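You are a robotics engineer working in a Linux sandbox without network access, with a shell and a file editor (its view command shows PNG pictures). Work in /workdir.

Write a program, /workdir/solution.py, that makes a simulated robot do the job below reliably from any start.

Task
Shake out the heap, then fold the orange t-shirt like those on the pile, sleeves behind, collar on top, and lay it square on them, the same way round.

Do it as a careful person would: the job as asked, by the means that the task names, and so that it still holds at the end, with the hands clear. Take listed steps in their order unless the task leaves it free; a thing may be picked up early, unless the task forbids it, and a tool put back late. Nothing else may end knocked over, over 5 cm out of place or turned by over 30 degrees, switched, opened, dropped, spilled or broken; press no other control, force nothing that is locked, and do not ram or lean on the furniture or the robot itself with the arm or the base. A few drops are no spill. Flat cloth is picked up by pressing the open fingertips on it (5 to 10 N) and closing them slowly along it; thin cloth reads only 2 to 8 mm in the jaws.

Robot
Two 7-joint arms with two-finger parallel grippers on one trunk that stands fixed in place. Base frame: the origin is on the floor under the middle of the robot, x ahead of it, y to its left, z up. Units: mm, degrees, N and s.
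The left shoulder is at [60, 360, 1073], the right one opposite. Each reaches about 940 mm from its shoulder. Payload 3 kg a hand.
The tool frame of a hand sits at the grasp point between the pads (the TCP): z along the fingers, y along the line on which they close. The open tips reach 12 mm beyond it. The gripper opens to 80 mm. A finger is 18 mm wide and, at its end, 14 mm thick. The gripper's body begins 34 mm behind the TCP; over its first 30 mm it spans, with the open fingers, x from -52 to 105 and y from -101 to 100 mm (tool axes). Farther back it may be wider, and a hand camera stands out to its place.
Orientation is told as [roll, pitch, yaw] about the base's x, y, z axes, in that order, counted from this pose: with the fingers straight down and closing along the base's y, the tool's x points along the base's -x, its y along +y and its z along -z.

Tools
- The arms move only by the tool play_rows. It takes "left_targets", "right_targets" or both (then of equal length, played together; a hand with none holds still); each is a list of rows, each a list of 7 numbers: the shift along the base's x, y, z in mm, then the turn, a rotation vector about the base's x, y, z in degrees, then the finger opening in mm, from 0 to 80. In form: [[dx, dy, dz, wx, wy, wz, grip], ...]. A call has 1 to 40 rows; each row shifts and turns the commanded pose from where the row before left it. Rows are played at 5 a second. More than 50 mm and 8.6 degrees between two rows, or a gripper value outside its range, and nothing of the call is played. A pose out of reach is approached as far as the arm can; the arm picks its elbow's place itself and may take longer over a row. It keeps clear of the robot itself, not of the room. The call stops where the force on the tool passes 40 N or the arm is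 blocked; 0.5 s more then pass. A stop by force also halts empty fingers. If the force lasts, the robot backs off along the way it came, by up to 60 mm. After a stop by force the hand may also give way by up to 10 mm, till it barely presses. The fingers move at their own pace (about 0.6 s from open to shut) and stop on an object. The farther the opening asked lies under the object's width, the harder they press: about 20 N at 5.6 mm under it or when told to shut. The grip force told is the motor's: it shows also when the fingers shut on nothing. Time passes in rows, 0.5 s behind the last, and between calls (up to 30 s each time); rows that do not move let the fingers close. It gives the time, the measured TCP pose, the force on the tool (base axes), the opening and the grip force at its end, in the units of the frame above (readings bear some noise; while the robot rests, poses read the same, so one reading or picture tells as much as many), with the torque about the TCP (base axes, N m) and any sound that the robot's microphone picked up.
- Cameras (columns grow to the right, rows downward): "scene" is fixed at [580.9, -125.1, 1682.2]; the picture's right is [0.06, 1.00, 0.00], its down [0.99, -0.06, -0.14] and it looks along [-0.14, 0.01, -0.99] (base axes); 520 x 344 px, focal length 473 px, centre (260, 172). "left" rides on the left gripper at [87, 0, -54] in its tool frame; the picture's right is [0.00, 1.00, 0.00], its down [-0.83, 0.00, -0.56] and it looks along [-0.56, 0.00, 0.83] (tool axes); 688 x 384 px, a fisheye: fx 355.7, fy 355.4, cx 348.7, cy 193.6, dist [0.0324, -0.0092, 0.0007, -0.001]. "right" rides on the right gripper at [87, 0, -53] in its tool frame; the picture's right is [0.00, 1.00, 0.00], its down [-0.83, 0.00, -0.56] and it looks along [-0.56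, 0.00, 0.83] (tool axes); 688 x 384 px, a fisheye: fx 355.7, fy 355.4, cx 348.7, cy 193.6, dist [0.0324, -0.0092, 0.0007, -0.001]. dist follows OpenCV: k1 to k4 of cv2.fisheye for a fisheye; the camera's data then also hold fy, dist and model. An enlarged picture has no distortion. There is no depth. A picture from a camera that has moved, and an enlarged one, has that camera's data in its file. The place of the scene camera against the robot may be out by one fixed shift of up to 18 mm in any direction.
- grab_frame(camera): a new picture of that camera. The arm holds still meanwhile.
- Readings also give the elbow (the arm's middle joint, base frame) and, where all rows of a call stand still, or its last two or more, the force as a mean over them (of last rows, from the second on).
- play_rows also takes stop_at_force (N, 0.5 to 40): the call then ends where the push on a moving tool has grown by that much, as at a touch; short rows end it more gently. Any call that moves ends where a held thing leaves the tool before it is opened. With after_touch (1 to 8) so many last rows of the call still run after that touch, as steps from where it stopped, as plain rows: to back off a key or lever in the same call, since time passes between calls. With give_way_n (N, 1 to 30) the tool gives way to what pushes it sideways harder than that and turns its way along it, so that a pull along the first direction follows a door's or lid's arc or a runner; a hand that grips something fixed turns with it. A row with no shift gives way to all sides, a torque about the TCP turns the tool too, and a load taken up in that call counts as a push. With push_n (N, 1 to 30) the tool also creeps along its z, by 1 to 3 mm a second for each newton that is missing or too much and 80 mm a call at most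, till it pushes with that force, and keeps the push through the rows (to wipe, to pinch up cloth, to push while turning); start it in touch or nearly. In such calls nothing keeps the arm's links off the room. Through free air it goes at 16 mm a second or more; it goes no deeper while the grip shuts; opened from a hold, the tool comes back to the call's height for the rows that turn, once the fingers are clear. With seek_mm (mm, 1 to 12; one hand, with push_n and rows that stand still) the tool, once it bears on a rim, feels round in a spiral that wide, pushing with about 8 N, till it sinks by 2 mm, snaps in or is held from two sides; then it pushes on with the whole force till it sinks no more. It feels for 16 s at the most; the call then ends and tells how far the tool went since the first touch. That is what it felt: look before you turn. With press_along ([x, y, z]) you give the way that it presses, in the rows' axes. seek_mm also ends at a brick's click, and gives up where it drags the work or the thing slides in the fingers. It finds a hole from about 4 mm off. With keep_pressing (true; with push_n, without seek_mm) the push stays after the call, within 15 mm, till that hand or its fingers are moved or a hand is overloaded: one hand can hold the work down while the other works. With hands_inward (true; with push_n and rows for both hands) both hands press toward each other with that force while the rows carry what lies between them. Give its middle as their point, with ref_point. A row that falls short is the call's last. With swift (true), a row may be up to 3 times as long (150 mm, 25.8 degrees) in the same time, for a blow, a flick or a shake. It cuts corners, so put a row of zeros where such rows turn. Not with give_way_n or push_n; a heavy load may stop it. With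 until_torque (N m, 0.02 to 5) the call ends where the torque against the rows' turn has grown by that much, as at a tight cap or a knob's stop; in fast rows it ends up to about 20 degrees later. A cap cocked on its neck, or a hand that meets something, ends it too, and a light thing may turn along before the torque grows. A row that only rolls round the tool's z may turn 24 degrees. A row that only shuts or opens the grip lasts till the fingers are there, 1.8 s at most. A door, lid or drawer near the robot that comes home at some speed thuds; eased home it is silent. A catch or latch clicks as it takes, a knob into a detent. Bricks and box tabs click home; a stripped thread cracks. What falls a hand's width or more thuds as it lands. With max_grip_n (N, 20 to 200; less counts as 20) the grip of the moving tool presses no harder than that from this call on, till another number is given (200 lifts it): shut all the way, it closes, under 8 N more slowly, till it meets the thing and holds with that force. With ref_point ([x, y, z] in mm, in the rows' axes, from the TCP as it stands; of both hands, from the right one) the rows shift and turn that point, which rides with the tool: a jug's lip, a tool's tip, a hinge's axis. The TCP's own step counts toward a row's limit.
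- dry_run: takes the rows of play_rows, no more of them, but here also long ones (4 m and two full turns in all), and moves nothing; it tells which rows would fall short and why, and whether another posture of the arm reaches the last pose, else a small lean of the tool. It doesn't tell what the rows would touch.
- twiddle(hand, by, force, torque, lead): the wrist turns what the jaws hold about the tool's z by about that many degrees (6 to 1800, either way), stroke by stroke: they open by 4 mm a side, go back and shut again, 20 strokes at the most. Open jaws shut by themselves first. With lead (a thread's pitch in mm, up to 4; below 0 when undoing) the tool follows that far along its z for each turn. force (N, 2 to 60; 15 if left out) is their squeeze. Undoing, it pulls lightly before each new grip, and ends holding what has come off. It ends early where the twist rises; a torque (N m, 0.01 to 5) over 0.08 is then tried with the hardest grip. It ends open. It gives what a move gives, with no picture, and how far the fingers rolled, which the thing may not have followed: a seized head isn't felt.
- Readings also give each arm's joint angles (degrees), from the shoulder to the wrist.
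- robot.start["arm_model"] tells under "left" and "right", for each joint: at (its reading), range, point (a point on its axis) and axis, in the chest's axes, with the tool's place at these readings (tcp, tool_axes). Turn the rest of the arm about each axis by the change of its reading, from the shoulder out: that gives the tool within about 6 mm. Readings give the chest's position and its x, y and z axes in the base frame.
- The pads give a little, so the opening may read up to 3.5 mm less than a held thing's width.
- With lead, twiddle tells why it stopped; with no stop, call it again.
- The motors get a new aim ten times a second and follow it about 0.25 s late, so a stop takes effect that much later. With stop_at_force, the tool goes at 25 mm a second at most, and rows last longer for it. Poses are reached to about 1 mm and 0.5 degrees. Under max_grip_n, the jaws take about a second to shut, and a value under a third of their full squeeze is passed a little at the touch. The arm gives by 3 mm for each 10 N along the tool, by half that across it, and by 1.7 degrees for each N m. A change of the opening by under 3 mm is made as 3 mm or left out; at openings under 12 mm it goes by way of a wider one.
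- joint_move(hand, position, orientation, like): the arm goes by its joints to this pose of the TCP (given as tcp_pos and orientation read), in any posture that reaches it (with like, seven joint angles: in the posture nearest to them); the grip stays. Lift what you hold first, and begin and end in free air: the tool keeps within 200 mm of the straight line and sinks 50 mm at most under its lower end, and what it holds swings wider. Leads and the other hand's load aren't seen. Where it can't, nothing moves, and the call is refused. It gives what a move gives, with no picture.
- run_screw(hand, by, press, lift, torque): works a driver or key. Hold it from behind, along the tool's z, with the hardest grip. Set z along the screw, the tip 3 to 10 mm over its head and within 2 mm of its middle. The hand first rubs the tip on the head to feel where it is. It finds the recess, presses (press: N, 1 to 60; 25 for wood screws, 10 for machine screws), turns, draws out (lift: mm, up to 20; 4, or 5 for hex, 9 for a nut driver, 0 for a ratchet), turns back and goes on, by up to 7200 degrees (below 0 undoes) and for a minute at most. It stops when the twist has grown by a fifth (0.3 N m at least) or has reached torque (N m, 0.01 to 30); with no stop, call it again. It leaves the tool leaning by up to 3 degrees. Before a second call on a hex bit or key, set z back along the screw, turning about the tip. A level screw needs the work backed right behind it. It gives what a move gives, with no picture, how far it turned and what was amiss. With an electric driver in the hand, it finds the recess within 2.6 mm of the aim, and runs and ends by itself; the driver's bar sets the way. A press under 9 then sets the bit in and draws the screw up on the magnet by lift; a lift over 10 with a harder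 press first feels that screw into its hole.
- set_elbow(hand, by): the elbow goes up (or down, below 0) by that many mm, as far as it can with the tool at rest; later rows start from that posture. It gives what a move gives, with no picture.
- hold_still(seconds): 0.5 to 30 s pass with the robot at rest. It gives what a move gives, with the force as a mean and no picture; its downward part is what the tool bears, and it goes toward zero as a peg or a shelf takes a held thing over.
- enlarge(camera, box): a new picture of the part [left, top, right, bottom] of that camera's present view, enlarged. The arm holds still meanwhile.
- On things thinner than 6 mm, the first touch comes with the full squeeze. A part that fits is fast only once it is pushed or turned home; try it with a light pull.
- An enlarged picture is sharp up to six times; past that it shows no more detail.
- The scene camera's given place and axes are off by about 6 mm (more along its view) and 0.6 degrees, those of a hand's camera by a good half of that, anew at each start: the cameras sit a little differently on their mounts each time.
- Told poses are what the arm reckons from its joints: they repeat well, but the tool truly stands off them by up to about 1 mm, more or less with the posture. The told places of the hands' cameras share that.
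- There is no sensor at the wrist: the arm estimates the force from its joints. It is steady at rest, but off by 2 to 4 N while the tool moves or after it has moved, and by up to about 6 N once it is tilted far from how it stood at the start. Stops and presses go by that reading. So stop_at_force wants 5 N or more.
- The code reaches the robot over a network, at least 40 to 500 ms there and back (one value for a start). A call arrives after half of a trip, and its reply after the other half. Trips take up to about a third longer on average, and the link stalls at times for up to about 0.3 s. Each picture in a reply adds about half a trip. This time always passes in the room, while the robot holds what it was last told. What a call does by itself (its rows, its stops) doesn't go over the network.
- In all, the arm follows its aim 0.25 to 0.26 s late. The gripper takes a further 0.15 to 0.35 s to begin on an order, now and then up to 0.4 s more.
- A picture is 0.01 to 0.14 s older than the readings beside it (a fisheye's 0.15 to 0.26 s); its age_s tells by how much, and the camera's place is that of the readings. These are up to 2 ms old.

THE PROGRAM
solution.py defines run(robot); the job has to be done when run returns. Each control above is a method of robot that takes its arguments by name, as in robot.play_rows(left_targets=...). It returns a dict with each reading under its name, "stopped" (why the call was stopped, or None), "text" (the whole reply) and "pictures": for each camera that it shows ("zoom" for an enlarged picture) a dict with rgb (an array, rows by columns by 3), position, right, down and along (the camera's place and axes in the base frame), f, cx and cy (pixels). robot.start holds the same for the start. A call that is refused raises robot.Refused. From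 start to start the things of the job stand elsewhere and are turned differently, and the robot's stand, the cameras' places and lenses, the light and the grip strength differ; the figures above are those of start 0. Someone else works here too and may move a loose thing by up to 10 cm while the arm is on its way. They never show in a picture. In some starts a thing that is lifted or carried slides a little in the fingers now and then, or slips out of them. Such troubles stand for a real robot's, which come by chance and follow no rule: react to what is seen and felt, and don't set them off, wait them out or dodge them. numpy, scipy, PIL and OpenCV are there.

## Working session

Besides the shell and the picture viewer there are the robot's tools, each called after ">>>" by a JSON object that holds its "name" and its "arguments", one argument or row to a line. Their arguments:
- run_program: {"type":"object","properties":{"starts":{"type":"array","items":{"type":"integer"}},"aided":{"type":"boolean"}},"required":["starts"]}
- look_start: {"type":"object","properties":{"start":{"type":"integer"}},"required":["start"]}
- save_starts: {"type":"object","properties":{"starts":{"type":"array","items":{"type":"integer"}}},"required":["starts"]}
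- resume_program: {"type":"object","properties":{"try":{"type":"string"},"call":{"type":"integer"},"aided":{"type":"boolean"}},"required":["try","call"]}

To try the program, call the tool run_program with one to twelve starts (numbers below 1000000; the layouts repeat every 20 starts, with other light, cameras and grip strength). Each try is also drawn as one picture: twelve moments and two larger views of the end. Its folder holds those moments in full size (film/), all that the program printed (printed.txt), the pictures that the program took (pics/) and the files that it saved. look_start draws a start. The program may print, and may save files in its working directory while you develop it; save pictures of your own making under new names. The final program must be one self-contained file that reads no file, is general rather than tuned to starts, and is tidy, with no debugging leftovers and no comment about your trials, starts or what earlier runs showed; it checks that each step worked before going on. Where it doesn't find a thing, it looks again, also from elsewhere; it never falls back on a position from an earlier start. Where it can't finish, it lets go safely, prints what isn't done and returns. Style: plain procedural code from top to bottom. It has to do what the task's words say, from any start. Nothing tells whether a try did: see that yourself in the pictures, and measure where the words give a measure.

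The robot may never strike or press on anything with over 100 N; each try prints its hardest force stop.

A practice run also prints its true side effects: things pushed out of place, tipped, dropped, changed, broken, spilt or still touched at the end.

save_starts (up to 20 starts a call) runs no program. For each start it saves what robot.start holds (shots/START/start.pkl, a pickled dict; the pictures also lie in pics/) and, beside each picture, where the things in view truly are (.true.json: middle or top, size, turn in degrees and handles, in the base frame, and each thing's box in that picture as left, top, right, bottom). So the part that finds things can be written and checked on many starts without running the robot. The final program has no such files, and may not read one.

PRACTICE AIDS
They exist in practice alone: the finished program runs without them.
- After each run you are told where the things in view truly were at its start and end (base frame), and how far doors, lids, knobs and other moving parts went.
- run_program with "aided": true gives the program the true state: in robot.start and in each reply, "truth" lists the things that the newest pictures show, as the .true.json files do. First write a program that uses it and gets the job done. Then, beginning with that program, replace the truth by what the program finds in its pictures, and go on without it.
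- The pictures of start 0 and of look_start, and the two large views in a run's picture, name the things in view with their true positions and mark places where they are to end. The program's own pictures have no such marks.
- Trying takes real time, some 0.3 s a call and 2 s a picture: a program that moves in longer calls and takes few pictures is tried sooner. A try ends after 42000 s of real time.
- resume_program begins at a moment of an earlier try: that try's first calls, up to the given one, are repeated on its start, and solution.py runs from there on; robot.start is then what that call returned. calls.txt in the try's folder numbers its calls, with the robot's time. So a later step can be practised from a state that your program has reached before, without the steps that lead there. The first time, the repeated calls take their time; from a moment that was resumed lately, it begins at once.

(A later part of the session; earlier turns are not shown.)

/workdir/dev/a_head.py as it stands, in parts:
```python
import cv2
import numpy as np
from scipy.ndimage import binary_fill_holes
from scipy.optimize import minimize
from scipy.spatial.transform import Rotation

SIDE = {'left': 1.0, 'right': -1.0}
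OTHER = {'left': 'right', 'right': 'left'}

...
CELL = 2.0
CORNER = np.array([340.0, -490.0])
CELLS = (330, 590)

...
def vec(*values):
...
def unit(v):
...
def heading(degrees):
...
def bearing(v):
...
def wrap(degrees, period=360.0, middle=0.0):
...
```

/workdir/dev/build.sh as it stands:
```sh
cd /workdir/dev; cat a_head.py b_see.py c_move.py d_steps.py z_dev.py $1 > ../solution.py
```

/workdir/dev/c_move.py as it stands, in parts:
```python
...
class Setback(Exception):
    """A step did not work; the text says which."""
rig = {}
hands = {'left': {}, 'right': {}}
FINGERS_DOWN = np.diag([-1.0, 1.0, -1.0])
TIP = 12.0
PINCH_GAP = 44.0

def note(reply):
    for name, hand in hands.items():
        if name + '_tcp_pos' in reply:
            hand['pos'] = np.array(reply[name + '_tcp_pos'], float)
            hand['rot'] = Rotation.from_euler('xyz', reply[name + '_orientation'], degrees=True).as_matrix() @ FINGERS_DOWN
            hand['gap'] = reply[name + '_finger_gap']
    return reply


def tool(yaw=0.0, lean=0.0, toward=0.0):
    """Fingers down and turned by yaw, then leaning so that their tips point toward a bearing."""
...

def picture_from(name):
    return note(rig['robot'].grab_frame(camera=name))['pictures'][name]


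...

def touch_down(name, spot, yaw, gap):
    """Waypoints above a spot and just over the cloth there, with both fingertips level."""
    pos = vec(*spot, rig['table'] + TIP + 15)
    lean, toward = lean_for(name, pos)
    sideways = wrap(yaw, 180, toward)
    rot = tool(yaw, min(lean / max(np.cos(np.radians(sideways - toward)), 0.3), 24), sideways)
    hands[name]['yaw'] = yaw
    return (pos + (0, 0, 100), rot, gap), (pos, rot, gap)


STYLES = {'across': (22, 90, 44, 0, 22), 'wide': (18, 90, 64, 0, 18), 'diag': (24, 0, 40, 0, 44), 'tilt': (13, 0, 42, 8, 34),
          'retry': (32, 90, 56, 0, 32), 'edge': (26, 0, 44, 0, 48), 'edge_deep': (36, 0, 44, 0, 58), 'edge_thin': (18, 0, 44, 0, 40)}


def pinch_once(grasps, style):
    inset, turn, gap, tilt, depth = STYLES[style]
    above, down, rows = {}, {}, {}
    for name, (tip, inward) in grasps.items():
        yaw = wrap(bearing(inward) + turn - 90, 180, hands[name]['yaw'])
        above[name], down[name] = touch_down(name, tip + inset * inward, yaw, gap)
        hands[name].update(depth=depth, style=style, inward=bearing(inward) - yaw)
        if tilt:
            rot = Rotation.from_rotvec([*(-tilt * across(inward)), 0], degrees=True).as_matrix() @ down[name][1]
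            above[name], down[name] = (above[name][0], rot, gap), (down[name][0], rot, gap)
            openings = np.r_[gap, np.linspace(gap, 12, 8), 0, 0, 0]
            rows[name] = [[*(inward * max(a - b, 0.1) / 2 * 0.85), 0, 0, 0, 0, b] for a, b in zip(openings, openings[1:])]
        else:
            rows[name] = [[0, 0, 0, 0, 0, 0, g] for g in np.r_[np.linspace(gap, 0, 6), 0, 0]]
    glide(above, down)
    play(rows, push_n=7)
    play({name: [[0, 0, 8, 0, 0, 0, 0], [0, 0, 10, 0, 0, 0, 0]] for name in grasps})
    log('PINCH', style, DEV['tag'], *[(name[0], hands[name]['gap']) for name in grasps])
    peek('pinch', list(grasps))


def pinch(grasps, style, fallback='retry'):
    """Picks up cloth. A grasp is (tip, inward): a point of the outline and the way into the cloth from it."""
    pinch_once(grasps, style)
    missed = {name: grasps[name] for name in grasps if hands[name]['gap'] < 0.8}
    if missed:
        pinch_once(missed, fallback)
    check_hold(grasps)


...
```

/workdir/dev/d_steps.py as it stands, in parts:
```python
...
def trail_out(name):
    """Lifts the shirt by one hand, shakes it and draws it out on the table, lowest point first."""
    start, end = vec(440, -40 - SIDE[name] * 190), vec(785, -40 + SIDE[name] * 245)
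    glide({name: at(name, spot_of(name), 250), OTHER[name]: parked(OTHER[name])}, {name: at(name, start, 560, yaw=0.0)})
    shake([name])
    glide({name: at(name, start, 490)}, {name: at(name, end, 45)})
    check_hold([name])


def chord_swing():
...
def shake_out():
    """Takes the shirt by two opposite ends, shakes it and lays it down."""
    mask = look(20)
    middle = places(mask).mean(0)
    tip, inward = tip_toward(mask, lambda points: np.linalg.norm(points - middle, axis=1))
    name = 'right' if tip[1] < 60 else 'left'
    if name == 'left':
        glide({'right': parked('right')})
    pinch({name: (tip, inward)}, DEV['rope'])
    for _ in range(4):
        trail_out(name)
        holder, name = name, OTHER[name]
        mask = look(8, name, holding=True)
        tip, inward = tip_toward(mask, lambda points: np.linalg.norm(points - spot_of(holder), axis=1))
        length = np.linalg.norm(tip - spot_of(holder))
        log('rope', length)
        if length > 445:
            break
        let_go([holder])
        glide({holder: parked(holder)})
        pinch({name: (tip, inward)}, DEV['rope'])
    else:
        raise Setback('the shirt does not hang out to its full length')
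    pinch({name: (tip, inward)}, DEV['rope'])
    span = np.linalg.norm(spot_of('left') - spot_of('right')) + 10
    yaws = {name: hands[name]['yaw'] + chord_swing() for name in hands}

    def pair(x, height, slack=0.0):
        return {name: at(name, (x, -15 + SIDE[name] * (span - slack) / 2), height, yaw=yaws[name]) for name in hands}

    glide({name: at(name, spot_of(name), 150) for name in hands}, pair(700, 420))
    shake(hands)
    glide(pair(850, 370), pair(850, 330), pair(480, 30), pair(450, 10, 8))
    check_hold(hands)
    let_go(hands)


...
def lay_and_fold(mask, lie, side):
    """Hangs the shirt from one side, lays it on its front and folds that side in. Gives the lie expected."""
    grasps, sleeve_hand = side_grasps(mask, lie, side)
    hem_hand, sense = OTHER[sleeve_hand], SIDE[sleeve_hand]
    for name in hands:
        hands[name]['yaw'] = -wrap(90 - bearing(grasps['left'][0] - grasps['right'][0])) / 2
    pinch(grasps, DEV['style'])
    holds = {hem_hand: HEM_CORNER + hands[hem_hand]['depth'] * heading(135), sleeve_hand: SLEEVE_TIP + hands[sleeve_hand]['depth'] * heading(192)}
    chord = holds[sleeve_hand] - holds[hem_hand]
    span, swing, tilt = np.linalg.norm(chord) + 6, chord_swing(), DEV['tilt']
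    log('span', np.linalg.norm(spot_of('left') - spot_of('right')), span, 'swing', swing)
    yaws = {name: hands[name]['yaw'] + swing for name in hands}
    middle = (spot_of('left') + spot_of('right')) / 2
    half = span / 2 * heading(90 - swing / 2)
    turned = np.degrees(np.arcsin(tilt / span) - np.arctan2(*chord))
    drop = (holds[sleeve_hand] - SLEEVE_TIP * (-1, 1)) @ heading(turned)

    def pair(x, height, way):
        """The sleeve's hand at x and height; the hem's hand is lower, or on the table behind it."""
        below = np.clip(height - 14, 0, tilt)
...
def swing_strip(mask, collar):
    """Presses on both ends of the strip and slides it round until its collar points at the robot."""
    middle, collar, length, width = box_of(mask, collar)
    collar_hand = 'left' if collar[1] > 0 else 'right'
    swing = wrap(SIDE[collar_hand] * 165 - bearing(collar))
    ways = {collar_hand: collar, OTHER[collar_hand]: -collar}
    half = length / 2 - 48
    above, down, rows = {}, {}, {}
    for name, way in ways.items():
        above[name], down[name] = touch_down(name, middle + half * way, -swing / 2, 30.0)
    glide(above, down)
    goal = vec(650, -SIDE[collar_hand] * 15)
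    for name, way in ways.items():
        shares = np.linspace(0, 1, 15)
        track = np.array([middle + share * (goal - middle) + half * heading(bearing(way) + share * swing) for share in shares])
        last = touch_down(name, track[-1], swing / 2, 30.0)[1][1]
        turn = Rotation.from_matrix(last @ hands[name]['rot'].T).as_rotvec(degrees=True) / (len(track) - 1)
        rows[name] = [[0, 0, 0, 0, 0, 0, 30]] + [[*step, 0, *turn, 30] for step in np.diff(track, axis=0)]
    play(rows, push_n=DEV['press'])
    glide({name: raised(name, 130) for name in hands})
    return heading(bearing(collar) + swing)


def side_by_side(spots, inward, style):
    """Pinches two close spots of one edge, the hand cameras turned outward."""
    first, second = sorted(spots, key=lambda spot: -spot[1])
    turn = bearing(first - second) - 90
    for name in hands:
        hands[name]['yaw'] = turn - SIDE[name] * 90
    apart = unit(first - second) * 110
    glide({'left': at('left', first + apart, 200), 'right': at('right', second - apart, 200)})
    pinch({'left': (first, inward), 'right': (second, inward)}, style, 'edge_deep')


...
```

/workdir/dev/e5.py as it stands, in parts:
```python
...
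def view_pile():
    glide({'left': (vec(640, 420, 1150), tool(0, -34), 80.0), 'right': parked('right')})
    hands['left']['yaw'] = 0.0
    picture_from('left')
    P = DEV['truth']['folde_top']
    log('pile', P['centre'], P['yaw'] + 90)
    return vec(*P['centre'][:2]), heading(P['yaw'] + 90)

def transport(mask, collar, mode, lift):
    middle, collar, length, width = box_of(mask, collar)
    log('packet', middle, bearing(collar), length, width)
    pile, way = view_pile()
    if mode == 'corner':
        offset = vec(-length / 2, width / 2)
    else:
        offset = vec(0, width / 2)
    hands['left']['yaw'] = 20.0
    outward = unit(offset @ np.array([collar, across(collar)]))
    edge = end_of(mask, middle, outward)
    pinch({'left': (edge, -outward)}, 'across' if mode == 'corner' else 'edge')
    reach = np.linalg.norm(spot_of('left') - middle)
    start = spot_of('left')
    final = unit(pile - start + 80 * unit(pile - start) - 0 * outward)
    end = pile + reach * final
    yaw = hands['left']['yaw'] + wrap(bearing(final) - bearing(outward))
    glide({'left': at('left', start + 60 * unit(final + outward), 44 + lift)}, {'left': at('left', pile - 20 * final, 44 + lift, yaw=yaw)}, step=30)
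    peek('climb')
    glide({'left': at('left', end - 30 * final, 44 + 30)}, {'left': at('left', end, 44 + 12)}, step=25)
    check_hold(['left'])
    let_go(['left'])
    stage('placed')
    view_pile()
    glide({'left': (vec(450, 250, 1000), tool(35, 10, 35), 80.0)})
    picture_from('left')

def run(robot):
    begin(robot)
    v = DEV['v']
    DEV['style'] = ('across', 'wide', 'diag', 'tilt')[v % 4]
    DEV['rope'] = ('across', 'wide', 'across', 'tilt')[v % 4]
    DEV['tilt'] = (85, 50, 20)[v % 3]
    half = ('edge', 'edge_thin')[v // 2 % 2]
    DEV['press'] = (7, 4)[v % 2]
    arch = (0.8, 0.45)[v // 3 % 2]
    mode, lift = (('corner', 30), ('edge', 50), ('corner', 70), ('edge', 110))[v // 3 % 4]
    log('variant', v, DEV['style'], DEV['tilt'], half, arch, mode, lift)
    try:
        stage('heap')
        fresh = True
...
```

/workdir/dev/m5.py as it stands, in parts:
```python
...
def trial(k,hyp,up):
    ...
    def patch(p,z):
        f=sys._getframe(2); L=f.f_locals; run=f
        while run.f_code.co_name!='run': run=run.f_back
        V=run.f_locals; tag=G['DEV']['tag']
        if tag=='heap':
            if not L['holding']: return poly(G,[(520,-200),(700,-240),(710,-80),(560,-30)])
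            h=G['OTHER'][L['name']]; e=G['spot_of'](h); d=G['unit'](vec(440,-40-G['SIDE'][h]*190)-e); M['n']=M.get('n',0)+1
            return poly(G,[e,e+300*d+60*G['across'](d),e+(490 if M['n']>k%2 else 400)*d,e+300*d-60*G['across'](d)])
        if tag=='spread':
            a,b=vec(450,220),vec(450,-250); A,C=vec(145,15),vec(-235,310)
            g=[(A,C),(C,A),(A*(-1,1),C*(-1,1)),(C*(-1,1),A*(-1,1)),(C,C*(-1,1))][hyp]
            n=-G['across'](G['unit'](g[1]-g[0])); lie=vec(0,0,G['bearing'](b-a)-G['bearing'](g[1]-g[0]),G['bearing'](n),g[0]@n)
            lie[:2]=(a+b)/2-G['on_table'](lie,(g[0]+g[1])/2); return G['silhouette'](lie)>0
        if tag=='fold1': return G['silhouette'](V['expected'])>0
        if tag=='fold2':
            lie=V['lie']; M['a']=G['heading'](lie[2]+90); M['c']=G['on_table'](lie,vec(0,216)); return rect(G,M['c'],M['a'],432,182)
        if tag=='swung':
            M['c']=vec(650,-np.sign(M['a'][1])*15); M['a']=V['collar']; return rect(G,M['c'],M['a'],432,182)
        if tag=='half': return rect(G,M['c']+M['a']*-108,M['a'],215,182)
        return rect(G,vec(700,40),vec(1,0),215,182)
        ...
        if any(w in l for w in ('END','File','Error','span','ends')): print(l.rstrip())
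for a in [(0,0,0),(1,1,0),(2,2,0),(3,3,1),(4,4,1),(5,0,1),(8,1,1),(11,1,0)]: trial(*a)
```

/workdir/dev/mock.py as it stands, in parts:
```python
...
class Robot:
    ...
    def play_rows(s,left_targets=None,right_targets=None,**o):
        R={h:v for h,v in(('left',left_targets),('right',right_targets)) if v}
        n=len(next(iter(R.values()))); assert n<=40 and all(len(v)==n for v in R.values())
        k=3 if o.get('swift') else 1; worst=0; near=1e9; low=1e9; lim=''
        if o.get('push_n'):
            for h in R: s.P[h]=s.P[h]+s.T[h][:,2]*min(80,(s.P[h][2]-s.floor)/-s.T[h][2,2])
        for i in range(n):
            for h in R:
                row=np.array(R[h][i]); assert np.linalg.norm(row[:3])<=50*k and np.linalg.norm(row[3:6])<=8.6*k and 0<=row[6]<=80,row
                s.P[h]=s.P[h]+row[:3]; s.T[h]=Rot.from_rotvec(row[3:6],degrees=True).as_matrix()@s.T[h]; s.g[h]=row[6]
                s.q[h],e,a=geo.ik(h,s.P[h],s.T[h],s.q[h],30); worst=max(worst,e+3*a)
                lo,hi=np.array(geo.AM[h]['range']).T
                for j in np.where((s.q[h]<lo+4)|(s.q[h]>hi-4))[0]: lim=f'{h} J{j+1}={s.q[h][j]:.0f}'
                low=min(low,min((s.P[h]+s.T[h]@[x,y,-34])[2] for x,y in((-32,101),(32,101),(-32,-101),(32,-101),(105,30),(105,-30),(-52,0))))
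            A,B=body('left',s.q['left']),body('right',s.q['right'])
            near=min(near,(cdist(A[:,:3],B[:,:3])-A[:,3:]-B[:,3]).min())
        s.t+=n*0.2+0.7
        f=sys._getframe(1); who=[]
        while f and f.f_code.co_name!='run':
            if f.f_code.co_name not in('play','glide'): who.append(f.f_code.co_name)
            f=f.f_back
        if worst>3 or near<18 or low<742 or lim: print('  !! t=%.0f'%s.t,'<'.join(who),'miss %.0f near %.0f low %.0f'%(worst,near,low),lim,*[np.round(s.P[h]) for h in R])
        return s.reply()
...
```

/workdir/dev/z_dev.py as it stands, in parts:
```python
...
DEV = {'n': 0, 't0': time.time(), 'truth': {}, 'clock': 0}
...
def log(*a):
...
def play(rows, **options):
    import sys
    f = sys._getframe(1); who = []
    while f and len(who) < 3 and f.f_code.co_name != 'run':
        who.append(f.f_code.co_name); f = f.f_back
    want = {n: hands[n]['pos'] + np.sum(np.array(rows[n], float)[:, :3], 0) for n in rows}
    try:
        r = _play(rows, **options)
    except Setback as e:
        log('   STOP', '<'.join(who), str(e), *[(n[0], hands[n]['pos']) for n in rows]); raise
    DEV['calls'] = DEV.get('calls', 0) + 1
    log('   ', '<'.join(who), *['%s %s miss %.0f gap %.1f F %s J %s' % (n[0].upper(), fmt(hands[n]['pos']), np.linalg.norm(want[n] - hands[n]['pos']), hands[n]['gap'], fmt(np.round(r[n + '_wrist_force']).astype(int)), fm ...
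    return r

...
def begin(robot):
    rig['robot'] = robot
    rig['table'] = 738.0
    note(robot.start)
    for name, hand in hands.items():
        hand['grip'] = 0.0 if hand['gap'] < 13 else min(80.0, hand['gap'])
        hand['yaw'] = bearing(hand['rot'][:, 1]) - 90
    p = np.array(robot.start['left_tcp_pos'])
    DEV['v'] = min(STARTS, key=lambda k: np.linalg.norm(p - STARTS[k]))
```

```bash
cd /workdir/dev; python3 - <<'E'
s=open('c_move.py').read()
a=s.index('def note'); b=s.index('def picture_from')
s=s[:a]+'''def tool(pose):
    """The rotation of a pose (x, y, z, yaw, lean x, lean y): fingers down, turned by yaw, tips leaning that way."""
    return Rotation.from_rotvec([pose[5], -pose[4], 0], degrees=True) * Rotation.from_euler('z', pose[3], degrees=True)


def from_shoulder(name, pos):
    return pos[:3] - vec(60, SIDE[name] * 360, 1073)


def note(reply):
    for name, hand in hands.items():
        if name + '_tcp_pos' in reply:
            pos = np.array(reply[name + '_tcp_pos'], float)
            turn = Rotation.from_euler('xyz', reply[name + '_orientation'], degrees=True)
            fingers = turn.apply([0, 0, -1])
            lean = unit(fingers[:2]) * np.degrees(np.arccos(min(-fingers[2], 1)))
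            yaw = bearing((tool(vec(0, 0, 0, 0, *lean)).inv() * turn).apply([1, 0, 0]))
            hand['pose'] = vec(*pos, wrap(yaw, 360, bearing(from_shoulder(name, pos)) - SIDE[name] * 45), *lean)
            hand['gap'] = reply[name + '_finger_gap']
    return reply


def lean_for(name, pos):
    """The lean that the tool needs for the arm to reach pos with ease."""
    out = from_shoulder(name, pos)
    lean = np.radians(np.arange(0, 51))
    lean = lean[pos[2] + 34 * np.cos(lean) - 108 * np.sin(lean) > rig['table'] + 5]
    stretch = np.hypot(np.hypot(out[0], out[1]) - 207 * np.sin(lean) - 88 * np.cos(lean), out[2] + 207 * np.cos(lean) - 88 * np.sin(lean))
    return np.argmax(stretch <= max(stretch.min(), 698)) * unit(out[:2])


def at(name, spot, height, yaw=None, grip=None):
    """A waypoint (pose, grip) with the fingertips at that height over a spot of the table."""
    pos = vec(spot[0], spot[1], rig['table'] + TIP + height)
    return vec(*pos, yaw_of(name) if yaw is None else yaw, *lean_for(name, pos)), grip


def play(rows, **options):
    count = max(map(len, rows.values()))
    rows = {name: own + [[0] * 6 + [own[-1][6]]] * (count - len(own)) for name, own in rows.items()}
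    for first in range(0, count, 40):
        part = {name + '_targets': [[float(x) for x in row] for row in rows[name][first:first + 40]] for name in rows}
        reply = note(rig['robot'].play_rows(**part, **options))
        for name in rows:
            hands[name]['grip'] = part[name + '_targets'][-1][6]
        if reply['stopped']:
            raise Setback('a move was stopped: %s' % reply['stopped'])
    return reply


def rows_along(poses, grip):
    return [[*(b - a)[:3], *(tool(b) * tool(a).inv()).as_rotvec(degrees=True), grip] for a, b in zip(poses, poses[1:])]


def glide(*stops, step=48.0, **options):
    """Goes through the stops in straight lines. A stop gives each moving hand its waypoint."""
    now = {name: (hand['pose'], hand['grip']) for name, hand in hands.items() if any(name in stop for stop in stops)}
    rows = {name: [] for name in now}
    for stop in stops:
        moves = [stop[name][0] - now[name][0] for name in stop]
        count = int(max(max(np.linalg.norm(m[:3]) / step, np.linalg.norm(m[3:]) / 7.6) for m in moves)) + 1
        for name in now:
            pose, grip = stop.get(name, now[name])
            grip = now[name][1] if grip is None else grip
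            rows[name] += rows_along(np.linspace(now[name][0], pose, count + 1), grip)
            now[name] = pose, grip
    return play(rows, **options)


def spot_of(name):
    return hands[name]['pose'][:2]


def yaw_of(name):
    return hands[name]['pose'][3]


def raised(name, by):
    return hands[name]['pose'] + (0, 0, by, 0, 0, 0), None


def parked(name):
    return at(name, (430, SIDE[name] * 500), 330, yaw=0.0, grip=80.0)


def viewpoint(name):
    return vec(525, SIDE[name] * 70, rig['table'] + 560, 0, -13, 0), 80.0


'''+s[b:]
s=s.replace("FINGERS_DOWN = np.diag([-1.0, 1.0, -1.0])\n","")
a=s.index('def touch_down'); b=s.index('STYLES =')
s=s[:a]+'''def touch_down(name, spot, yaw, gap):
    """Waypoints above a spot and just over the cloth there, with both fingertips as level as the reach allows."""
    pose = at(name, spot, 15, yaw)[0]
    needed = np.linalg.norm(pose[4:])
    if needed:
        outward = pose[4:] / needed
        sideways = heading(wrap(yaw, 180, bearing(outward)))
        level = sideways * min(needed / max(sideways @ outward, 0.1), 12 + needed / 2)
        pose[4:] = level + max(needed - level @ outward, 0) * outward
    return (pose + (0, 0, 100, 0, 0, 0), gap), (pose, gap)


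'''+s[b:]
a=s.index('def pinch_once'); b=s.index('    glide(above, down)')
s=s[:a]+'''def pinch_once(grasps, wanted, yaws):
    above, down, rows = {}, {}, {}
    for name, (tip, inward) in grasps.items():
        style = wanted
        if style in ('diag', 'tilt') and np.linalg.norm(at(name, tip + 20 * inward, 5)[0][4:]) > 4:
            style = 'across'
        inset, turn, gap, tilt, depth = STYLES[style]
        yaw = wrap(bearing(inward) + turn - 90, 180, yaws[name])
        above[name], down[name] = touch_down(name, tip + inset * inward, yaw, gap)
        hands[name].update(depth=depth, style=style)
        if tilt:
            above[name][0][4:] += tilt * inward
            down[name][0][4:] += tilt * inward
            openings = np.r_[gap, np.linspace(gap, 12, 8), 0, 0, 0]
            rows[name] = [[*(inward * max(a - b, 0.1) / 2 * 0.85), 0, 0, 0, 0, b] for a, b in zip(openings, openings[1:])]
        else:
            rows[name] = [[0, 0, 0, 0, 0, 0, g] for g in np.r_[np.linspace(gap, 0, 6), 0, 0]]
'''+s[b:]
s=s.replace("log('PINCH', style, DEV['tag'], *[(name[0], hands[name]['gap'])","log('PINCH', DEV['tag'], *[(name[0], hands[name]['style'], hands[name]['gap'])")
s=s.replace("def pinch(grasps, style, fallback='retry'):","def pinch(grasps, style, fallback='retry', swing=0.0, yaws=None):")
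s=s.replace("    pinch_once(grasps, style)\n","    yaws = yaws or {name: -SIDE[name] * 50 - swing / 2 for name in grasps}\n    pinch_once(grasps, style, yaws)\n").replace("pinch_once(missed, fallback)","pinch_once(missed, fallback, {name: yaw_of(name) if style[:4] == 'edge' else yaws[name] for name in missed})")
open('c_move.py','w').write(s)

s=open('d_steps.py').read()
s=s.replace("glide({name: at(name, start, 490)}, {name: at(name, end, 45)})","glide({name: at(name, start, 500)}, {name: at(name, end, 45)})")
s=s.replace("    pinch({name: (tip, inward)}, DEV['rope'])\n    span","    pinch({name: (tip, inward)}, DEV['rope'], swing=-SIDE[name] * 38)\n    span")
s=s.replace("hands[name]['yaw'] + chord_swing()","yaw_of(name) + chord_swing()")
s=s.replace("(x, -15 + SIDE[name] * (span - slack) / 2)","(x, SIDE[name] * (span - slack) / 2)").replace("pair(480, 30), pair(450, 10, 8)","pair(470, 30), pair(440, 10, 8)")
s=s.replace("""    for name in hands:
        hands[name]['yaw'] = -wrap(90 - bearing(grasps['left'][0] - grasps['right'][0])) / 2
    pinch(grasps, DEV['style'])
""","""    pinch(grasps, DEV['style'], swing=wrap(90 - bearing(grasps['left'][0] - grasps['right'][0])))
""")
s=s.replace("hands[name]['yaw'] + swing","yaw_of(name) + swing")
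a=s.index("    for name, way in ways.items():\n        shares"); b=s.index("    play(rows, push_n=DEV")
s=s[:a]+'''    for name, way in ways.items():
        track = [touch_down(name, middle + share * (goal - middle) + half * heading(bearing(way) + share * swing), (share - 0.5) * swing, 30.0)[1][0]
                 for share in np.linspace(0, 1, 16)]
        rows[name] = [[0, 0, 0, 0, 0, 0, 30]] + rows_along(track, 30)
'''+s[b:]
s=s.replace("""    for name in hands:
        hands[name]['yaw'] = turn - SIDE[name] * 90
""","""    yaws = {name: turn - SIDE[name] * 90 for name in hands}
""").replace("first + apart, 200)","first + apart, 200, yaws['left'])").replace("second - apart, 200)","second - apart, 200, yaws['right'])").replace("style, 'edge_deep')","style, 'edge_deep', yaws=yaws)")
open('d_steps.py','w').write(s)

s=open('z_dev.py').read()
s=s.replace("hands[n]['pos']","hands[n]['pose'][:3]").replace("        hand['yaw'] = bearing(hand['rot'][:, 1]) - 90\n","")
open('z_dev.py','w').write(s)
s=open('e5.py').read()
s=s.replace("(vec(640, 420, 1150), tool(0, -34), 80.0)","(vec(640, 420, 1150, 0, -34, 0), 80.0)").replace("    hands['left']['yaw'] = 0.0\n","").replace("    hands['left']['yaw'] = 20.0\n","")
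s=s.replace("hands['left']['yaw'] + wrap","yaw_of('left') + wrap").replace("(vec(450, 250, 1000), tool(35, 10, 35), 80.0)","(vec(450, 250, 1000, 35, 8, 6), 80.0)")
s=s.replace("at('left', start + 60 * unit(final + outward), 44 + lift)}","at('left', start + 60 * unit(final + outward), 44 + lift)}")
s=s.replace("""    DEV['style'] = ('across', 'wide', 'diag', 'tilt')[v % 4]
    DEV['rope'] = ('across', 'wide', 'across', 'tilt')[v % 4]
""","""    DEV['style'] = ('across', 'across', 'across', 'wide', 'wide', 'wide', 'diag', 'tilt', 'across', 'tilt', 'diag', 'wide')[v % 12]
    DEV['rope'] = 'wide' if DEV['style'] == 'wide' else 'across'
""")
open('e5.py','w').write(s)
s=open('mock.py').read()
s=s.replace("if worst>3 or near<18 or low<742 or lim: print(","s.w=getattr(s,'w',0)+bool(worst>3 or near<18 or low<742 or lim)\n        if (worst>3 or near<18 or low<742 or lim) and s.w<=3: print(")
open('mock.py','w').write(s)
E
sh build.sh e5.py; sed -i 's/vec(450,220),vec(450,-250)/vec(440,235),vec(440,-235)/; s/(8,1,1),(11,1,0)/(6,1,1),(7,0,0),(9,1,0)/' m5.py; python3 m5.py 2>&1 | grep -v "span\|ends\|clock" | cut -c1-170
```

```text
== layout 0 hyp 0 up 0
done 0
== layout 1 hyp 1 up 0
  !! t=109 pinch_once<pinch<fold_other_side miss 0 near 106 low 736  [844.  30. 755.] [ 716. -250.  755.]
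done 1
== layout 2 hyp 2 up 0
  !! t=83 pinch_once<pinch<fold_other_side miss 0 near 107 low 741  [681. 249. 755.] [835. -18. 755.]
done 2
== layout 3 hyp 3 up 1
done 3
== layout 4 hyp 4 up 1
done 4
== layout 5 hyp 0 up 1
done 5
== layout 6 hyp 1 up 1
done 6
== layout 7 hyp 0 up 0
done 7
== layout 9 hyp 1 up 0
done 9
```

```bash
cd /workdir/dev; sed -i 's|max(sideways @ outward, 0.1), 12 + needed / 2)|max(sideways @ outward, 0.1), 14)|' c_move.py; sh build.sh e5.py; python3 m5.py 2>&1 | grep -v "span\|ends\|clock\|done\|==" | cut -c1-170
```

```text
  !! t=109 pinch_once<pinch<fold_other_side miss 0 near 110 low 738  [844.  30. 755.] [ 716. -250.  755.]
```

>>> {"name": "run_program", "arguments": {
  "starts": [0,1,2,3,4,5,6,7,8,9,10,11],
  "aided": true
}}

```text
start 0: the program ran to its end; ended at 252 s after 92 calls; force stops 0; side effects: none; picture: runs/010_start0/film.png
truly, at the start (base frame, mm): small t-shirt middle [612.0, -149.0, 772.0], its own corners (two of the hem, then the upper outer ends) [[691.0, -145.0, 741.0], [619.0, -154.0, 741.0], [563.0, -51.0, 741.0], [667.0, -226.0, 741.0]], the middle of its top edge [528.0, -127.0, 745.0], 20% lying open; folded t-shirt middle [594.0, 464.0, 771.0], turned -66.0 degrees; folded t-shirt middle [606.0, 460.0, 750.0], turned -69.0 degrees
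truly, at the end (base frame, mm): small t-shirt middle [601.0, 454.0, 793.0], its own corners (two of the hem, then the upper outer ends) [[719.0, 421.0, 765.0], [636.0, 326.0, 752.0], [629.0, 437.0, 787.0], [661.0, 471.0, 799.0]], the middle of its top edge [650.0, 414.0, 790.0], 29% lying open; folded t-shirt middle [593.0, 473.0, 771.0], turned -67.0 degrees; folded t-shirt middle [606.0, 460.0, 750.0], turned -69.0 degrees
done 0

start 1: the program ran to its end; ended at 289 s after 108 calls; force stops 0; side effects: none; picture: runs/010_start1/film.png
truly, at the start (base frame, mm): small t-shirt middle [615.0, -153.0, 775.0], its own corners (two of the hem, then the upper outer ends) [[608.0, -197.0, 741.0], [588.0, -147.0, 742.0], [606.0, -37.0, 741.0], [673.0, -193.0, 741.0]], the middle of its top edge [616.0, -124.0, 797.0], 18% lying open; folded t-shirt middle [597.0, 464.0, 771.0], turned -119.0 degrees; folded t-shirt middle [601.0, 456.0, 750.0], turned -121.0 degrees
truly, at the end (base frame, mm): small t-shirt middle [632.0, 38.0, 751.0], its own corners (two of the hem, then the upper outer ends) [[589.0, 189.0, 742.0], [770.0, 191.0, 747.0], [641.0, -108.0, 755.0], [409.0, -27.0, 743.0]], the middle of its top edge [651.0, -107.0, 742.0], 55% lying open; folded t-shirt middle [597.0, 464.0, 771.0], turned -119.0 degrees; folded t-shirt middle [601.0, 456.0, 750.0], turned -121.0 degrees
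gave up 1 fold1 out of time

start 2: the program ran to its end; ended at 259 s after 95 calls; force stops 0; side effects: none; picture: runs/010_start2/film.png
truly, at the start (base frame, mm): small t-shirt middle [612.0, -149.0, 772.0], its own corners (two of the hem, then the upper outer ends) [[691.0, -145.0, 741.0], [619.0, -154.0, 741.0], [563.0, -51.0, 741.0], [667.0, -226.0, 741.0]], the middle of its top edge [528.0, -127.0, 745.0], 20% lying open
truly, at the end (base frame, mm): small t-shirt middle [516.0, 27.0, 751.0], its own corners (two of the hem, then the upper outer ends) [[663.0, -43.0, 745.0], [449.0, -193.0, 746.0], [581.0, 56.0, 741.0], [433.0, 244.0, 751.0]], the middle of its top edge [543.0, 177.0, 746.0], 42% lying open; folded t-shirt middle [650.0, 445.0, 771.0], turned -92.0 degrees; folded t-shirt middle [660.0, 435.0, 750.0], turned -95.0 degrees
gave up 2 spread out of time

start 3: the program ran to its end; ended at 176 s after 62 calls; force stops 0; side effects: none; picture: runs/010_start3/film.png
truly, at the start (base frame, mm): small t-shirt middle [612.0, -149.0, 772.0], its own corners (two of the hem, then the upper outer ends) [[691.0, -145.0, 741.0], [619.0, -154.0, 741.0], [563.0, -51.0, 741.0], [667.0, -226.0, 741.0]], the middle of its top edge [528.0, -127.0, 745.0], 20% lying open
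truly, at the end (base frame, mm): small t-shirt middle [606.0, -38.0, 747.0], its own corners (two of the hem, then the upper outer ends) [[706.0, -238.0, 757.0], [553.0, -261.0, 742.0], [385.0, 35.0, 720.0], [623.0, 80.0, 755.0]], the middle of its top edge [606.0, 152.0, 742.0], 68% lying open; folded t-shirt middle [632.0, 390.0, 771.0], turned -58.0 degrees; folded t-shirt middle [644.0, 386.0, 750.0], turned -60.0 degrees
gave up 3 side2 the right hand holds no cloth

start 4: the program ran to its end; ended at 231 s after 78 calls; force stops 1, the hardest at 40 N; side effects: none; picture: runs/010_start4/film.png
truly, at the start (base frame, mm): small t-shirt middle [615.0, -127.0, 775.0], its own corners (two of the hem, then the upper outer ends) [[622.0, -83.0, 741.0], [642.0, -133.0, 742.0], [624.0, -243.0, 741.0], [557.0, -87.0, 741.0]], the middle of its top edge [614.0, -157.0, 796.0], 18% lying open
truly, at the end (base frame, mm): small t-shirt middle [548.0, -2.0, 748.0], its own corners (two of the hem, then the upper outer ends) [[636.0, 57.0, 750.0], [436.0, 229.0, 754.0], [733.0, 123.0, 743.0], [438.0, -203.0, 757.0]], the middle of its top edge [654.0, -127.0, 742.0], 61% lying open; folded t-shirt middle [624.0, 480.0, 771.0], turned -109.0 degrees; folded t-shirt middle [630.0, 471.0, 750.0], turned -111.0 degrees
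gave up 4 side out of time

start 5: the program ran to its end; ended at 266 s after 89 calls; force stops 0; side effects: none; picture: runs/010_start5/film.png
truly, at the start (base frame, mm): small t-shirt middle [618.0, -131.0, 772.0], its own corners (two of the hem, then the upper outer ends) [[539.0, -136.0, 741.0], [611.0, -127.0, 741.0], [667.0, -229.0, 741.0], [563.0, -54.0, 741.0]], the middle of its top edge [702.0, -153.0, 745.0], 21% lying open
truly, at the end (base frame, mm): small t-shirt middle [740.0, 92.0, 756.0], its own corners (two of the hem, then the upper outer ends) [[558.0, -85.0, 748.0], [639.0, -11.0, 750.0], [797.0, 233.0, 745.0], [727.0, 28.0, 762.0]], the middle of its top edge [852.0, 238.0, 763.0], 31% lying open; folded t-shirt middle [629.0, 476.0, 771.0], turned -108.0 degrees; folded t-shirt middle [636.0, 467.0, 750.0], turned -111.0 degrees
gave up 5 heap out of time

start 6: the program ran to its end; ended at 177 s after 72 calls; force stops 0; side effects: none; picture: runs/010_start6/film.png
truly, at the start (base frame, mm): small t-shirt middle [615.0, -127.0, 775.0], its own corners (two of the hem, then the upper outer ends) [[622.0, -83.0, 741.0], [642.0, -133.0, 742.0], [624.0, -243.0, 741.0], [557.0, -87.0, 741.0]], the middle of its top edge [614.0, -157.0, 796.0], 18% lying open; folded t-shirt middle [630.0, 390.0, 771.0], turned -65.0 degrees; folded t-shirt middle [642.0, 386.0, 750.0], turned -67.0 degrees
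truly, at the end (base frame, mm): small t-shirt middle [599.0, 3.0, 750.0], its own corners (two of the hem, then the upper outer ends) [[531.0, 169.0, 745.0], [677.0, 184.0, 746.0], [788.0, -44.0, 744.0], [676.0, -111.0, 753.0]], the middle of its top edge [575.0, -172.0, 742.0], 55% lying open; folded t-shirt middle [630.0, 390.0, 771.0], turned -65.0 degrees; folded t-shirt middle [642.0, 386.0, 750.0], turned -67.0 degrees
gave up 6 fold1 out of time

start 7: the program ran to its end; ended at 183 s after 61 calls; force stops 0; side effects: none; picture: runs/010_start7/film.png
truly, at the start (base frame, mm): small t-shirt middle [618.0, -131.0, 772.0], its own corners (two of the hem, then the upper outer ends) [[539.0, -135.0, 741.0], [611.0, -126.0, 741.0], [667.0, -229.0, 741.0], [563.0, -54.0, 741.0]], the middle of its top edge [702.0, -153.0, 745.0], 21% lying open
truly, at the end (base frame, mm): small t-shirt middle [611.0, -227.0, 758.0], its own corners (two of the hem, then the upper outer ends) [[743.0, -222.0, 748.0], [633.0, -239.0, 745.0], [630.0, -185.0, 741.0], [494.0, -283.0, 746.0]], the middle of its top edge [480.0, -199.0, 742.0], 26% lying open; folded t-shirt middle [643.0, 456.0, 771.0], turned -111.0 degrees; folded t-shirt middle [648.0, 448.0, 750.0], turned -113.0 degrees
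gave up 7 spread out of time

start 8: the program ran to its end; ended at 195 s after 86 calls; force stops 0; side effects: none; picture: runs/010_start8/film.png
truly, at the start (base frame, mm): small t-shirt middle [615.0, -127.0, 775.0], its own corners (two of the hem, then the upper outer ends) [[622.0, -83.0, 741.0], [642.0, -133.0, 742.0], [624.0, -243.0, 741.0], [557.0, -87.0, 741.0]], the middle of its top edge [614.0, -156.0, 796.0], 18% lying open; folded t-shirt middle [625.0, 437.0, 771.0], turned -63.0 degrees; folded t-shirt middle [637.0, 431.0, 750.0], turned -65.0 degrees
truly, at the end (base frame, mm): small t-shirt middle [636.0, 426.0, 796.0], its own corners (two of the hem, then the upper outer ends) [[742.0, 359.0, 793.0], [655.0, 338.0, 790.0], [595.0, 427.0, 792.0], [641.0, 346.0, 809.0]], the middle of its top edge [693.0, 407.0, 809.0], 24% lying open; folded t-shirt middle [625.0, 437.0, 771.0], turned -63.0 degrees; folded t-shirt middle [637.0, 431.0, 750.0], turned -65.0 degrees
done 8

start 9: the program ran to its end; ended at 179 s after 76 calls; force stops 0; side effects: none; picture: runs/010_start9/film.png
truly, at the start (base frame, mm): small t-shirt middle [615.0, -153.0, 775.0], its own corners (two of the hem, then the upper outer ends) [[608.0, -197.0, 741.0], [588.0, -147.0, 742.0], [605.0, -38.0, 741.0], [673.0, -193.0, 741.0]], the middle of its top edge [616.0, -124.0, 797.0], 18% lying open; folded t-shirt middle [593.0, 415.0, 771.0], turned -99.0 degrees; folded t-shirt middle [602.0, 400.0, 750.0], turned -101.0 degrees
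truly, at the end (base frame, mm): small t-shirt middle [542.0, -5.0, 747.0], its own corners (two of the hem, then the upper outer ends) [[621.0, 28.0, 745.0], [424.0, 209.0, 755.0], [752.0, 105.0, 747.0], [434.0, -235.0, 750.0]], the middle of its top edge [643.0, -136.0, 742.0], 64% lying open; folded t-shirt middle [593.0, 415.0, 771.0], turned -99.0 degrees; folded t-shirt middle [602.0, 400.0, 750.0], turned -101.0 degrees
gave up 9 side out of time

start 10: the program ran to its end; ended at 197 s after 74 calls; force stops 0; side effects: none; picture: runs/010_start10/film.png
truly, at the start (base frame, mm): small t-shirt middle [615.0, -127.0, 775.0], its own corners (two of the hem, then the upper outer ends) [[622.0, -83.0, 741.0], [642.0, -133.0, 742.0], [624.0, -243.0, 741.0], [557.0, -87.0, 741.0]], the middle of its top edge [614.0, -156.0, 796.0], 18% lying open; folded t-shirt middle [621.0, 396.0, 771.0], turned -69.0 degrees; folded t-shirt middle [634.0, 394.0, 750.0], turned -72.0 degrees
truly, at the end (base frame, mm): small t-shirt middle [636.0, 39.0, 749.0], its own corners (two of the hem, then the upper outer ends) [[620.0, 129.0, 745.0], [802.0, 178.0, 742.0], [632.0, -86.0, 760.0], [414.0, 12.0, 746.0]], the middle of its top edge [618.0, -134.0, 742.0], 57% lying open; folded t-shirt middle [621.0, 396.0, 771.0], turned -69.0 degrees; folded t-shirt middle [634.0, 394.0, 750.0], turned -72.0 degrees
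gave up 10 fold1 out of time

start 11: the program ran to its end; ended at 172 s after 66 calls; force stops 0; side effects: none; picture: runs/010_start11/film.png
truly, at the start (base frame, mm): small t-shirt middle [618.0, -131.0, 772.0], its own corners (two of the hem, then the upper outer ends) [[539.0, -135.0, 741.0], [611.0, -126.0, 741.0], [667.0, -229.0, 741.0], [563.0, -54.0, 741.0]], the middle of its top edge [702.0, -153.0, 745.0], 21% lying open; folded t-shirt middle [563.0, 382.0, 771.0], turned -92.0 degrees; folded t-shirt middle [574.0, 372.0, 750.0], turned -94.0 degrees
truly, at the end (base frame, mm): small t-shirt middle [648.0, 5.0, 750.0], its own corners (two of the hem, then the upper outer ends) [[796.0, 195.0, 751.0], [849.0, -25.0, 758.0], [539.0, -33.0, 759.0], [573.0, -29.0, 778.0]], the middle of its top edge [481.0, -95.0, 742.0], 50% lying open; folded t-shirt middle [563.0, 383.0, 771.0], turned -92.0 degrees; folded t-shirt middle [573.0, 372.0, 750.0], turned -95.0 degrees
gave up 11 swung the left hand holds no cloth
```

```bash
cd /workdir; cat > dev/sl.py <<'E'
"""short log: python3 dev/sl.py run [starts...]"""
import sys,re,glob
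run=sys.argv[1]
ks=sys.argv[2:] or sorted((d.split('start')[1] for d in glob.glob(f'/workdir/runs/{run}_start*')),key=int)
for k in ks:
    out=[]
    for l in open(f'/workdir/runs/{run}_start{k}/log.txt'):
        m=re.match(r'\s*(\d+)\s+([\d.]+) (.*)',l)
        if not m: continue
        t=m.group(3)
        if t.startswith('   '):
            miss=[float(x) for x in re.findall(r'miss (\d+)',t)]
            if 'STOP' in t: out.append(t.strip()[:110])
            elif 'glide' in t and max(miss)>8: out.append('MISS %s %s'%(t.split()[0][:40],miss))
            continue
        if t.startswith(('pic ','STAGE','ends','hem ','span','END','origin')): continue
        out.append(('%d:'%float(m.group(2)) if not t.startswith('PINCH') else '')+t.replace('PINCH ','P ').replace('across','ac').replace('heap ','').replace('.0,',',')[:130])
    print('==',k,' | '.join(out))
E
python3 dev/sl.py 010
```

```text
== 0 0:variant 0 ac 85 edge 0.800 corner 30 | P [r,ac,5.8] | 27:rope 232 | P [l,ac,3.2] | 64:rope 493 | P [r,ac,1.6] | 99:lie [544,-18,228,314,-102] 0.080 [-1] | P side [l,ac,2.5] [r,ac,3.1] | 141:expected [670,-63.8,-181,180,91.0] lie [645,-53.4,-187,177,83.3] 0.187 | P side2 [l,ac,3.4] [r,ac,2.7] | 165:strip [634,26.0] [-0.019,-1.000] 369 186 | 178:strip [647,15.6] [-0.894,-0.447] 366 212 | P swung [l,edge,0.0] [r,edge,3.6] | P swung [l,edge_deep,2.3] | 217:packet [705,44.0] 27.1 207 215 | 221:pile [594,464,771] 24.0 | P pile [l,ac,4.3] | 248:pile [593,473,771] 23.0
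== 1 0:variant 1 ac 50 edge 0.800 corner 30 | P [r,ac,6.9] | 25:rope 385 | P [l,ac,0.0] | P [l,retry,2.6] | 64:rope 478 | P [r,ac,2.9] | 89:lie [516,-24.9,228,312,-116] 0.090 [-1] | P side [l,ac,3.8] [r,ac,3.2] | 140:expected [671,-52.9,-187,180,91.0] lie [689,2.3,-194,180,34.3] 0.344 | 141:lie [524,92.8,211,290,-228] 0.222 [1] | P [l,ac,5.3] | 178:rope 405 | P [r,ac,2.3] | 208:rope 477 | P [l,ac,2.5] | 234:lie [524,-21,232,311,-107] 0.067 [-1] | P side [l,ac,4.3] [r,ac,2.2] | 284:expected [674,-53.4,-187,180,91.0] lie [659,-17,-191,185,38.7] 0.301
== 2 0:variant 2 ac 20 edge_thin 0.800 corner 30 | P [r,ac,6.7] | 27:rope 183 | P [l,ac,0.0] | P [l,retry,0.0] | 53:SETBACK the left hand holds no cloth | P [r,ac,2.9] | 84:rope 298 | P [l,ac,4.6] | 112:rope 443 | P [r,ac,0.0] | P [r,retry,0.0] | 141:SETBACK the right hand holds no cloth | P [l,ac,5.2] | 179:rope 374 | P [r,ac,2.1] | 212:rope 450 | P [l,ac,0.0] | P [l,retry,3.4] | 253:lie [462,14.7,269,-40.1,448] 0.854 [1,-1]
== 3 0:variant 3 wide 85 edge_thin 0.450 edge 50 | P [r,wide,13.2] | 28:rope 231 | P [l,wide,3.0] | 67:rope 471 | P [r,wide,4.6] | 93:lie [529,24.3,306,228,-109] 0.073 [1] | P side [r,wide,4.0] [l,wide,3.6] | 142:expected [670,34,0.909,0,91.0] lie [638,11.8,9.4,-4.9,61.5] 0.124 | P side2 [r,wide,0.0] [l,wide,0.0] | P side2 [r,retry,0.700] [l,retry,3.6]
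== 4 0:variant 4 wide 50 edge 0.450 edge 50 | P [r,wide,7.7] | 31:rope 347 | P [l,wide,6.2] | 66:rope 417 | P [r,wide,3.5] | 100:rope 425 | P [l,wide,5.0] | 134:rope 407 | P [r,wide,2.9] | 154:SETBACK the shirt does not hang out to its full length | P [r,wide,2.7] | 181:rope 447 | P [l,wide,3.2] | 212:lie [517,-34.6,230,315,-113] 0.073 [-1] | STOP pinch_once<pinch<lay_and_fold a move was stopped: stopped in row 4 (left hand): the force on the tool pas | 224:SETBACK a move was stopped: stopped in row 4 (left hand): the force on the tool passed its limit at 40 N (the readings are from af
== 5 0:variant 5 wide 20 edge 0.450 edge 50 | P [r,wide,3.8] | 33:rope 493 | STOP pinch_once<pinch<shake_out a move was stopped: stopped in row 2 (left hand): the held thing left the tool | 47:SETBACK a move was stopped: stopped in row 2 (left hand): the held thing left the tool; the commanded pose is now the measured one | P [r,wide,4.6] | 80:rope 476 | P [l,wide,0.0] | P [l,retry,0.0] | 98:SETBACK the left hand holds no cloth | P [r,wide,5.1] | 134:rope 384 | P [l,wide,3.8] | 167:rope 438 | P [r,wide,4.3] | 204:rope 418 | P [l,wide,7.3] | 236:rope 357 | P [r,wide,6.8] | 259:SETBACK the shirt does not hang out to its full length
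== 6 0:variant 6 diag 85 edge_thin 0.800 corner 70 | P [r,ac,2.9] | 23:rope 438 | P [l,ac,4.9] | 55:rope 374 | P [r,ac,6.2] | 85:rope 422 | P [l,ac,2.3] | 111:rope 453 | P [r,ac,2.5] | 134:lie [533,-22.7,226,314,-105] 0.088 [-1] | P side [l,diag,3.8] [r,ac,3.2] | 173:expected [608,-46.1,-176,0,91.0] lie [511,-33.3,-184,10.6,62.5] 0.215
== 7 0:variant 7 tilt 50 edge_thin 0.800 corner 70 | P [r,ac,4.6] | 29:rope 406 | P [l,ac,1.9] | 57:rope 436 | P [r,ac,3.4] | 93:rope 415 | P [l,ac,0.0] | P [l,retry,0.800] | 140:rope 525 | P [r,ac,4.6] | 177:lie [532,-346,17.3,32.5,497] 2.4 [1,-1]
== 8 0:variant 8 ac 20 edge 0.800 corner 70 | P [r,ac,2.5] | 26:rope 412 | P [l,ac,2.8] | 53:rope 446 | P [r,ac,3.4] | 77:lie [544,-20.3,226,311,-106] 0.092 [-1] | P side [l,ac,6.2] [r,ac,3.1] | 112:expected [595,-21.6,-167,0,91.0] lie [520,10.5,-159,-8.1,6.1] 0.192 | P side2 [l,ac,2.8] [r,ac,2.5] | 131:strip [579,75.5] [-0.114,-0.993] 395 173 | 144:strip [658,18.0] [-0.959,-0.282] 402 172 | P swung [l,edge,2.0] [r,edge,1.7] | 169:packet [749,40.1] 10.1 204 175 | 172:pile [625,437,771] 27.0 | P pile [l,ac,3.4] | 192:pile [625,437,771] 27.0
== 9 0:variant 9 tilt 85 edge 0.450 edge 110 | P [r,ac,8.0] | 25:rope 395 | P [l,ac,6.4] | STOP glide<trail_out<shake_out a move was stopped: stopped in row 10 (left hand): the held thing left the tool | 47:SETBACK a move was stopped: stopped in row 10 (left hand): the held thing left the tool; the commanded pose is now the measured on | P [r,ac,4.2] | 83:rope 409 | P [l,ac,2.8] | 108:rope 464 | P [r,ac,4.1] | 131:lie [528,-28.8,225,312,-109] 0.107 [-1] | P side [l,tilt,4.4] [r,ac,0.0] | P side [r,retry,0.0] | 147:SETBACK the right hand holds no cloth | 153:lie [526,-30.2,226,312,-109] 0.106 [-1] | P side [l,tilt,4.3] [r,ac,0.0] | P side [r,retry,0.0] | 167:SETBACK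 the right hand holds no cloth
== 10 0:variant 10 diag 50 edge_thin 0.450 edge 110 | P [r,ac,8.7] | 27:rope 215 | P [l,ac,4.9] | 57:rope 359 | P [r,ac,2.9] | 90:rope 413 | P [l,ac,2.3] | 119:rope 452 | P [r,ac,3.2] | 145:lie [540,-23.5,227,309,-104] 0.100 [-1] | P side [l,diag,4.3] [r,ac,2.6] | 191:expected [673,-40.4,-191,180,91.0] lie [677,-1.9,-195,180,60.3] 0.252
== 11 0:variant 11 wide 20 edge_thin 0.450 edge 110 | P [r,wide,2.1] | 26:rope 479 | P [l,wide,2.9] | 56:lie [518,-24.6,229,312,-113] 0.068 [-1] | P side [l,wide,3.1] [r,wide,3.4] | 104:expected [672,-42.5,-193,180,91.0] lie [658,-3,-190,179,75.3] 0.087 | P side2 [l,wide,2.7] [r,wide,2.5] | 130:strip [649,39.9] [-0.230,-0.973] 404 193 | 142:strip [647,14.2] [-0.919,-0.394] 397 214 | P swung [l,edge_thin,0.0] [r,edge_thin,0.0] | P swung [l,edge_deep,0.0] [r,edge_deep,0.0]
```

```bash
cd /workdir; python3 dev/vw.py 6 310 '010_start0/*_spread' '010_start0/*_fold?' '010_start0/*_swung' '010_start0/*_half' '010_start8/*_spread' '010_start8/*_fold?' '010_start8/*_swung' '010_start8/*_half' '010_start11/*_spread' '010_start11/*_fold?' '010_start11/*_swung' '010_start11/*_end' '010_start3/*_fold1' '010_start3/*_end' '010_start1/*_fold1' '010_start6/*_fold1' '010_start10/*_fold1' '010_start2/*_spread' '010_start7/*_spread'
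```

```text
(no output)
```

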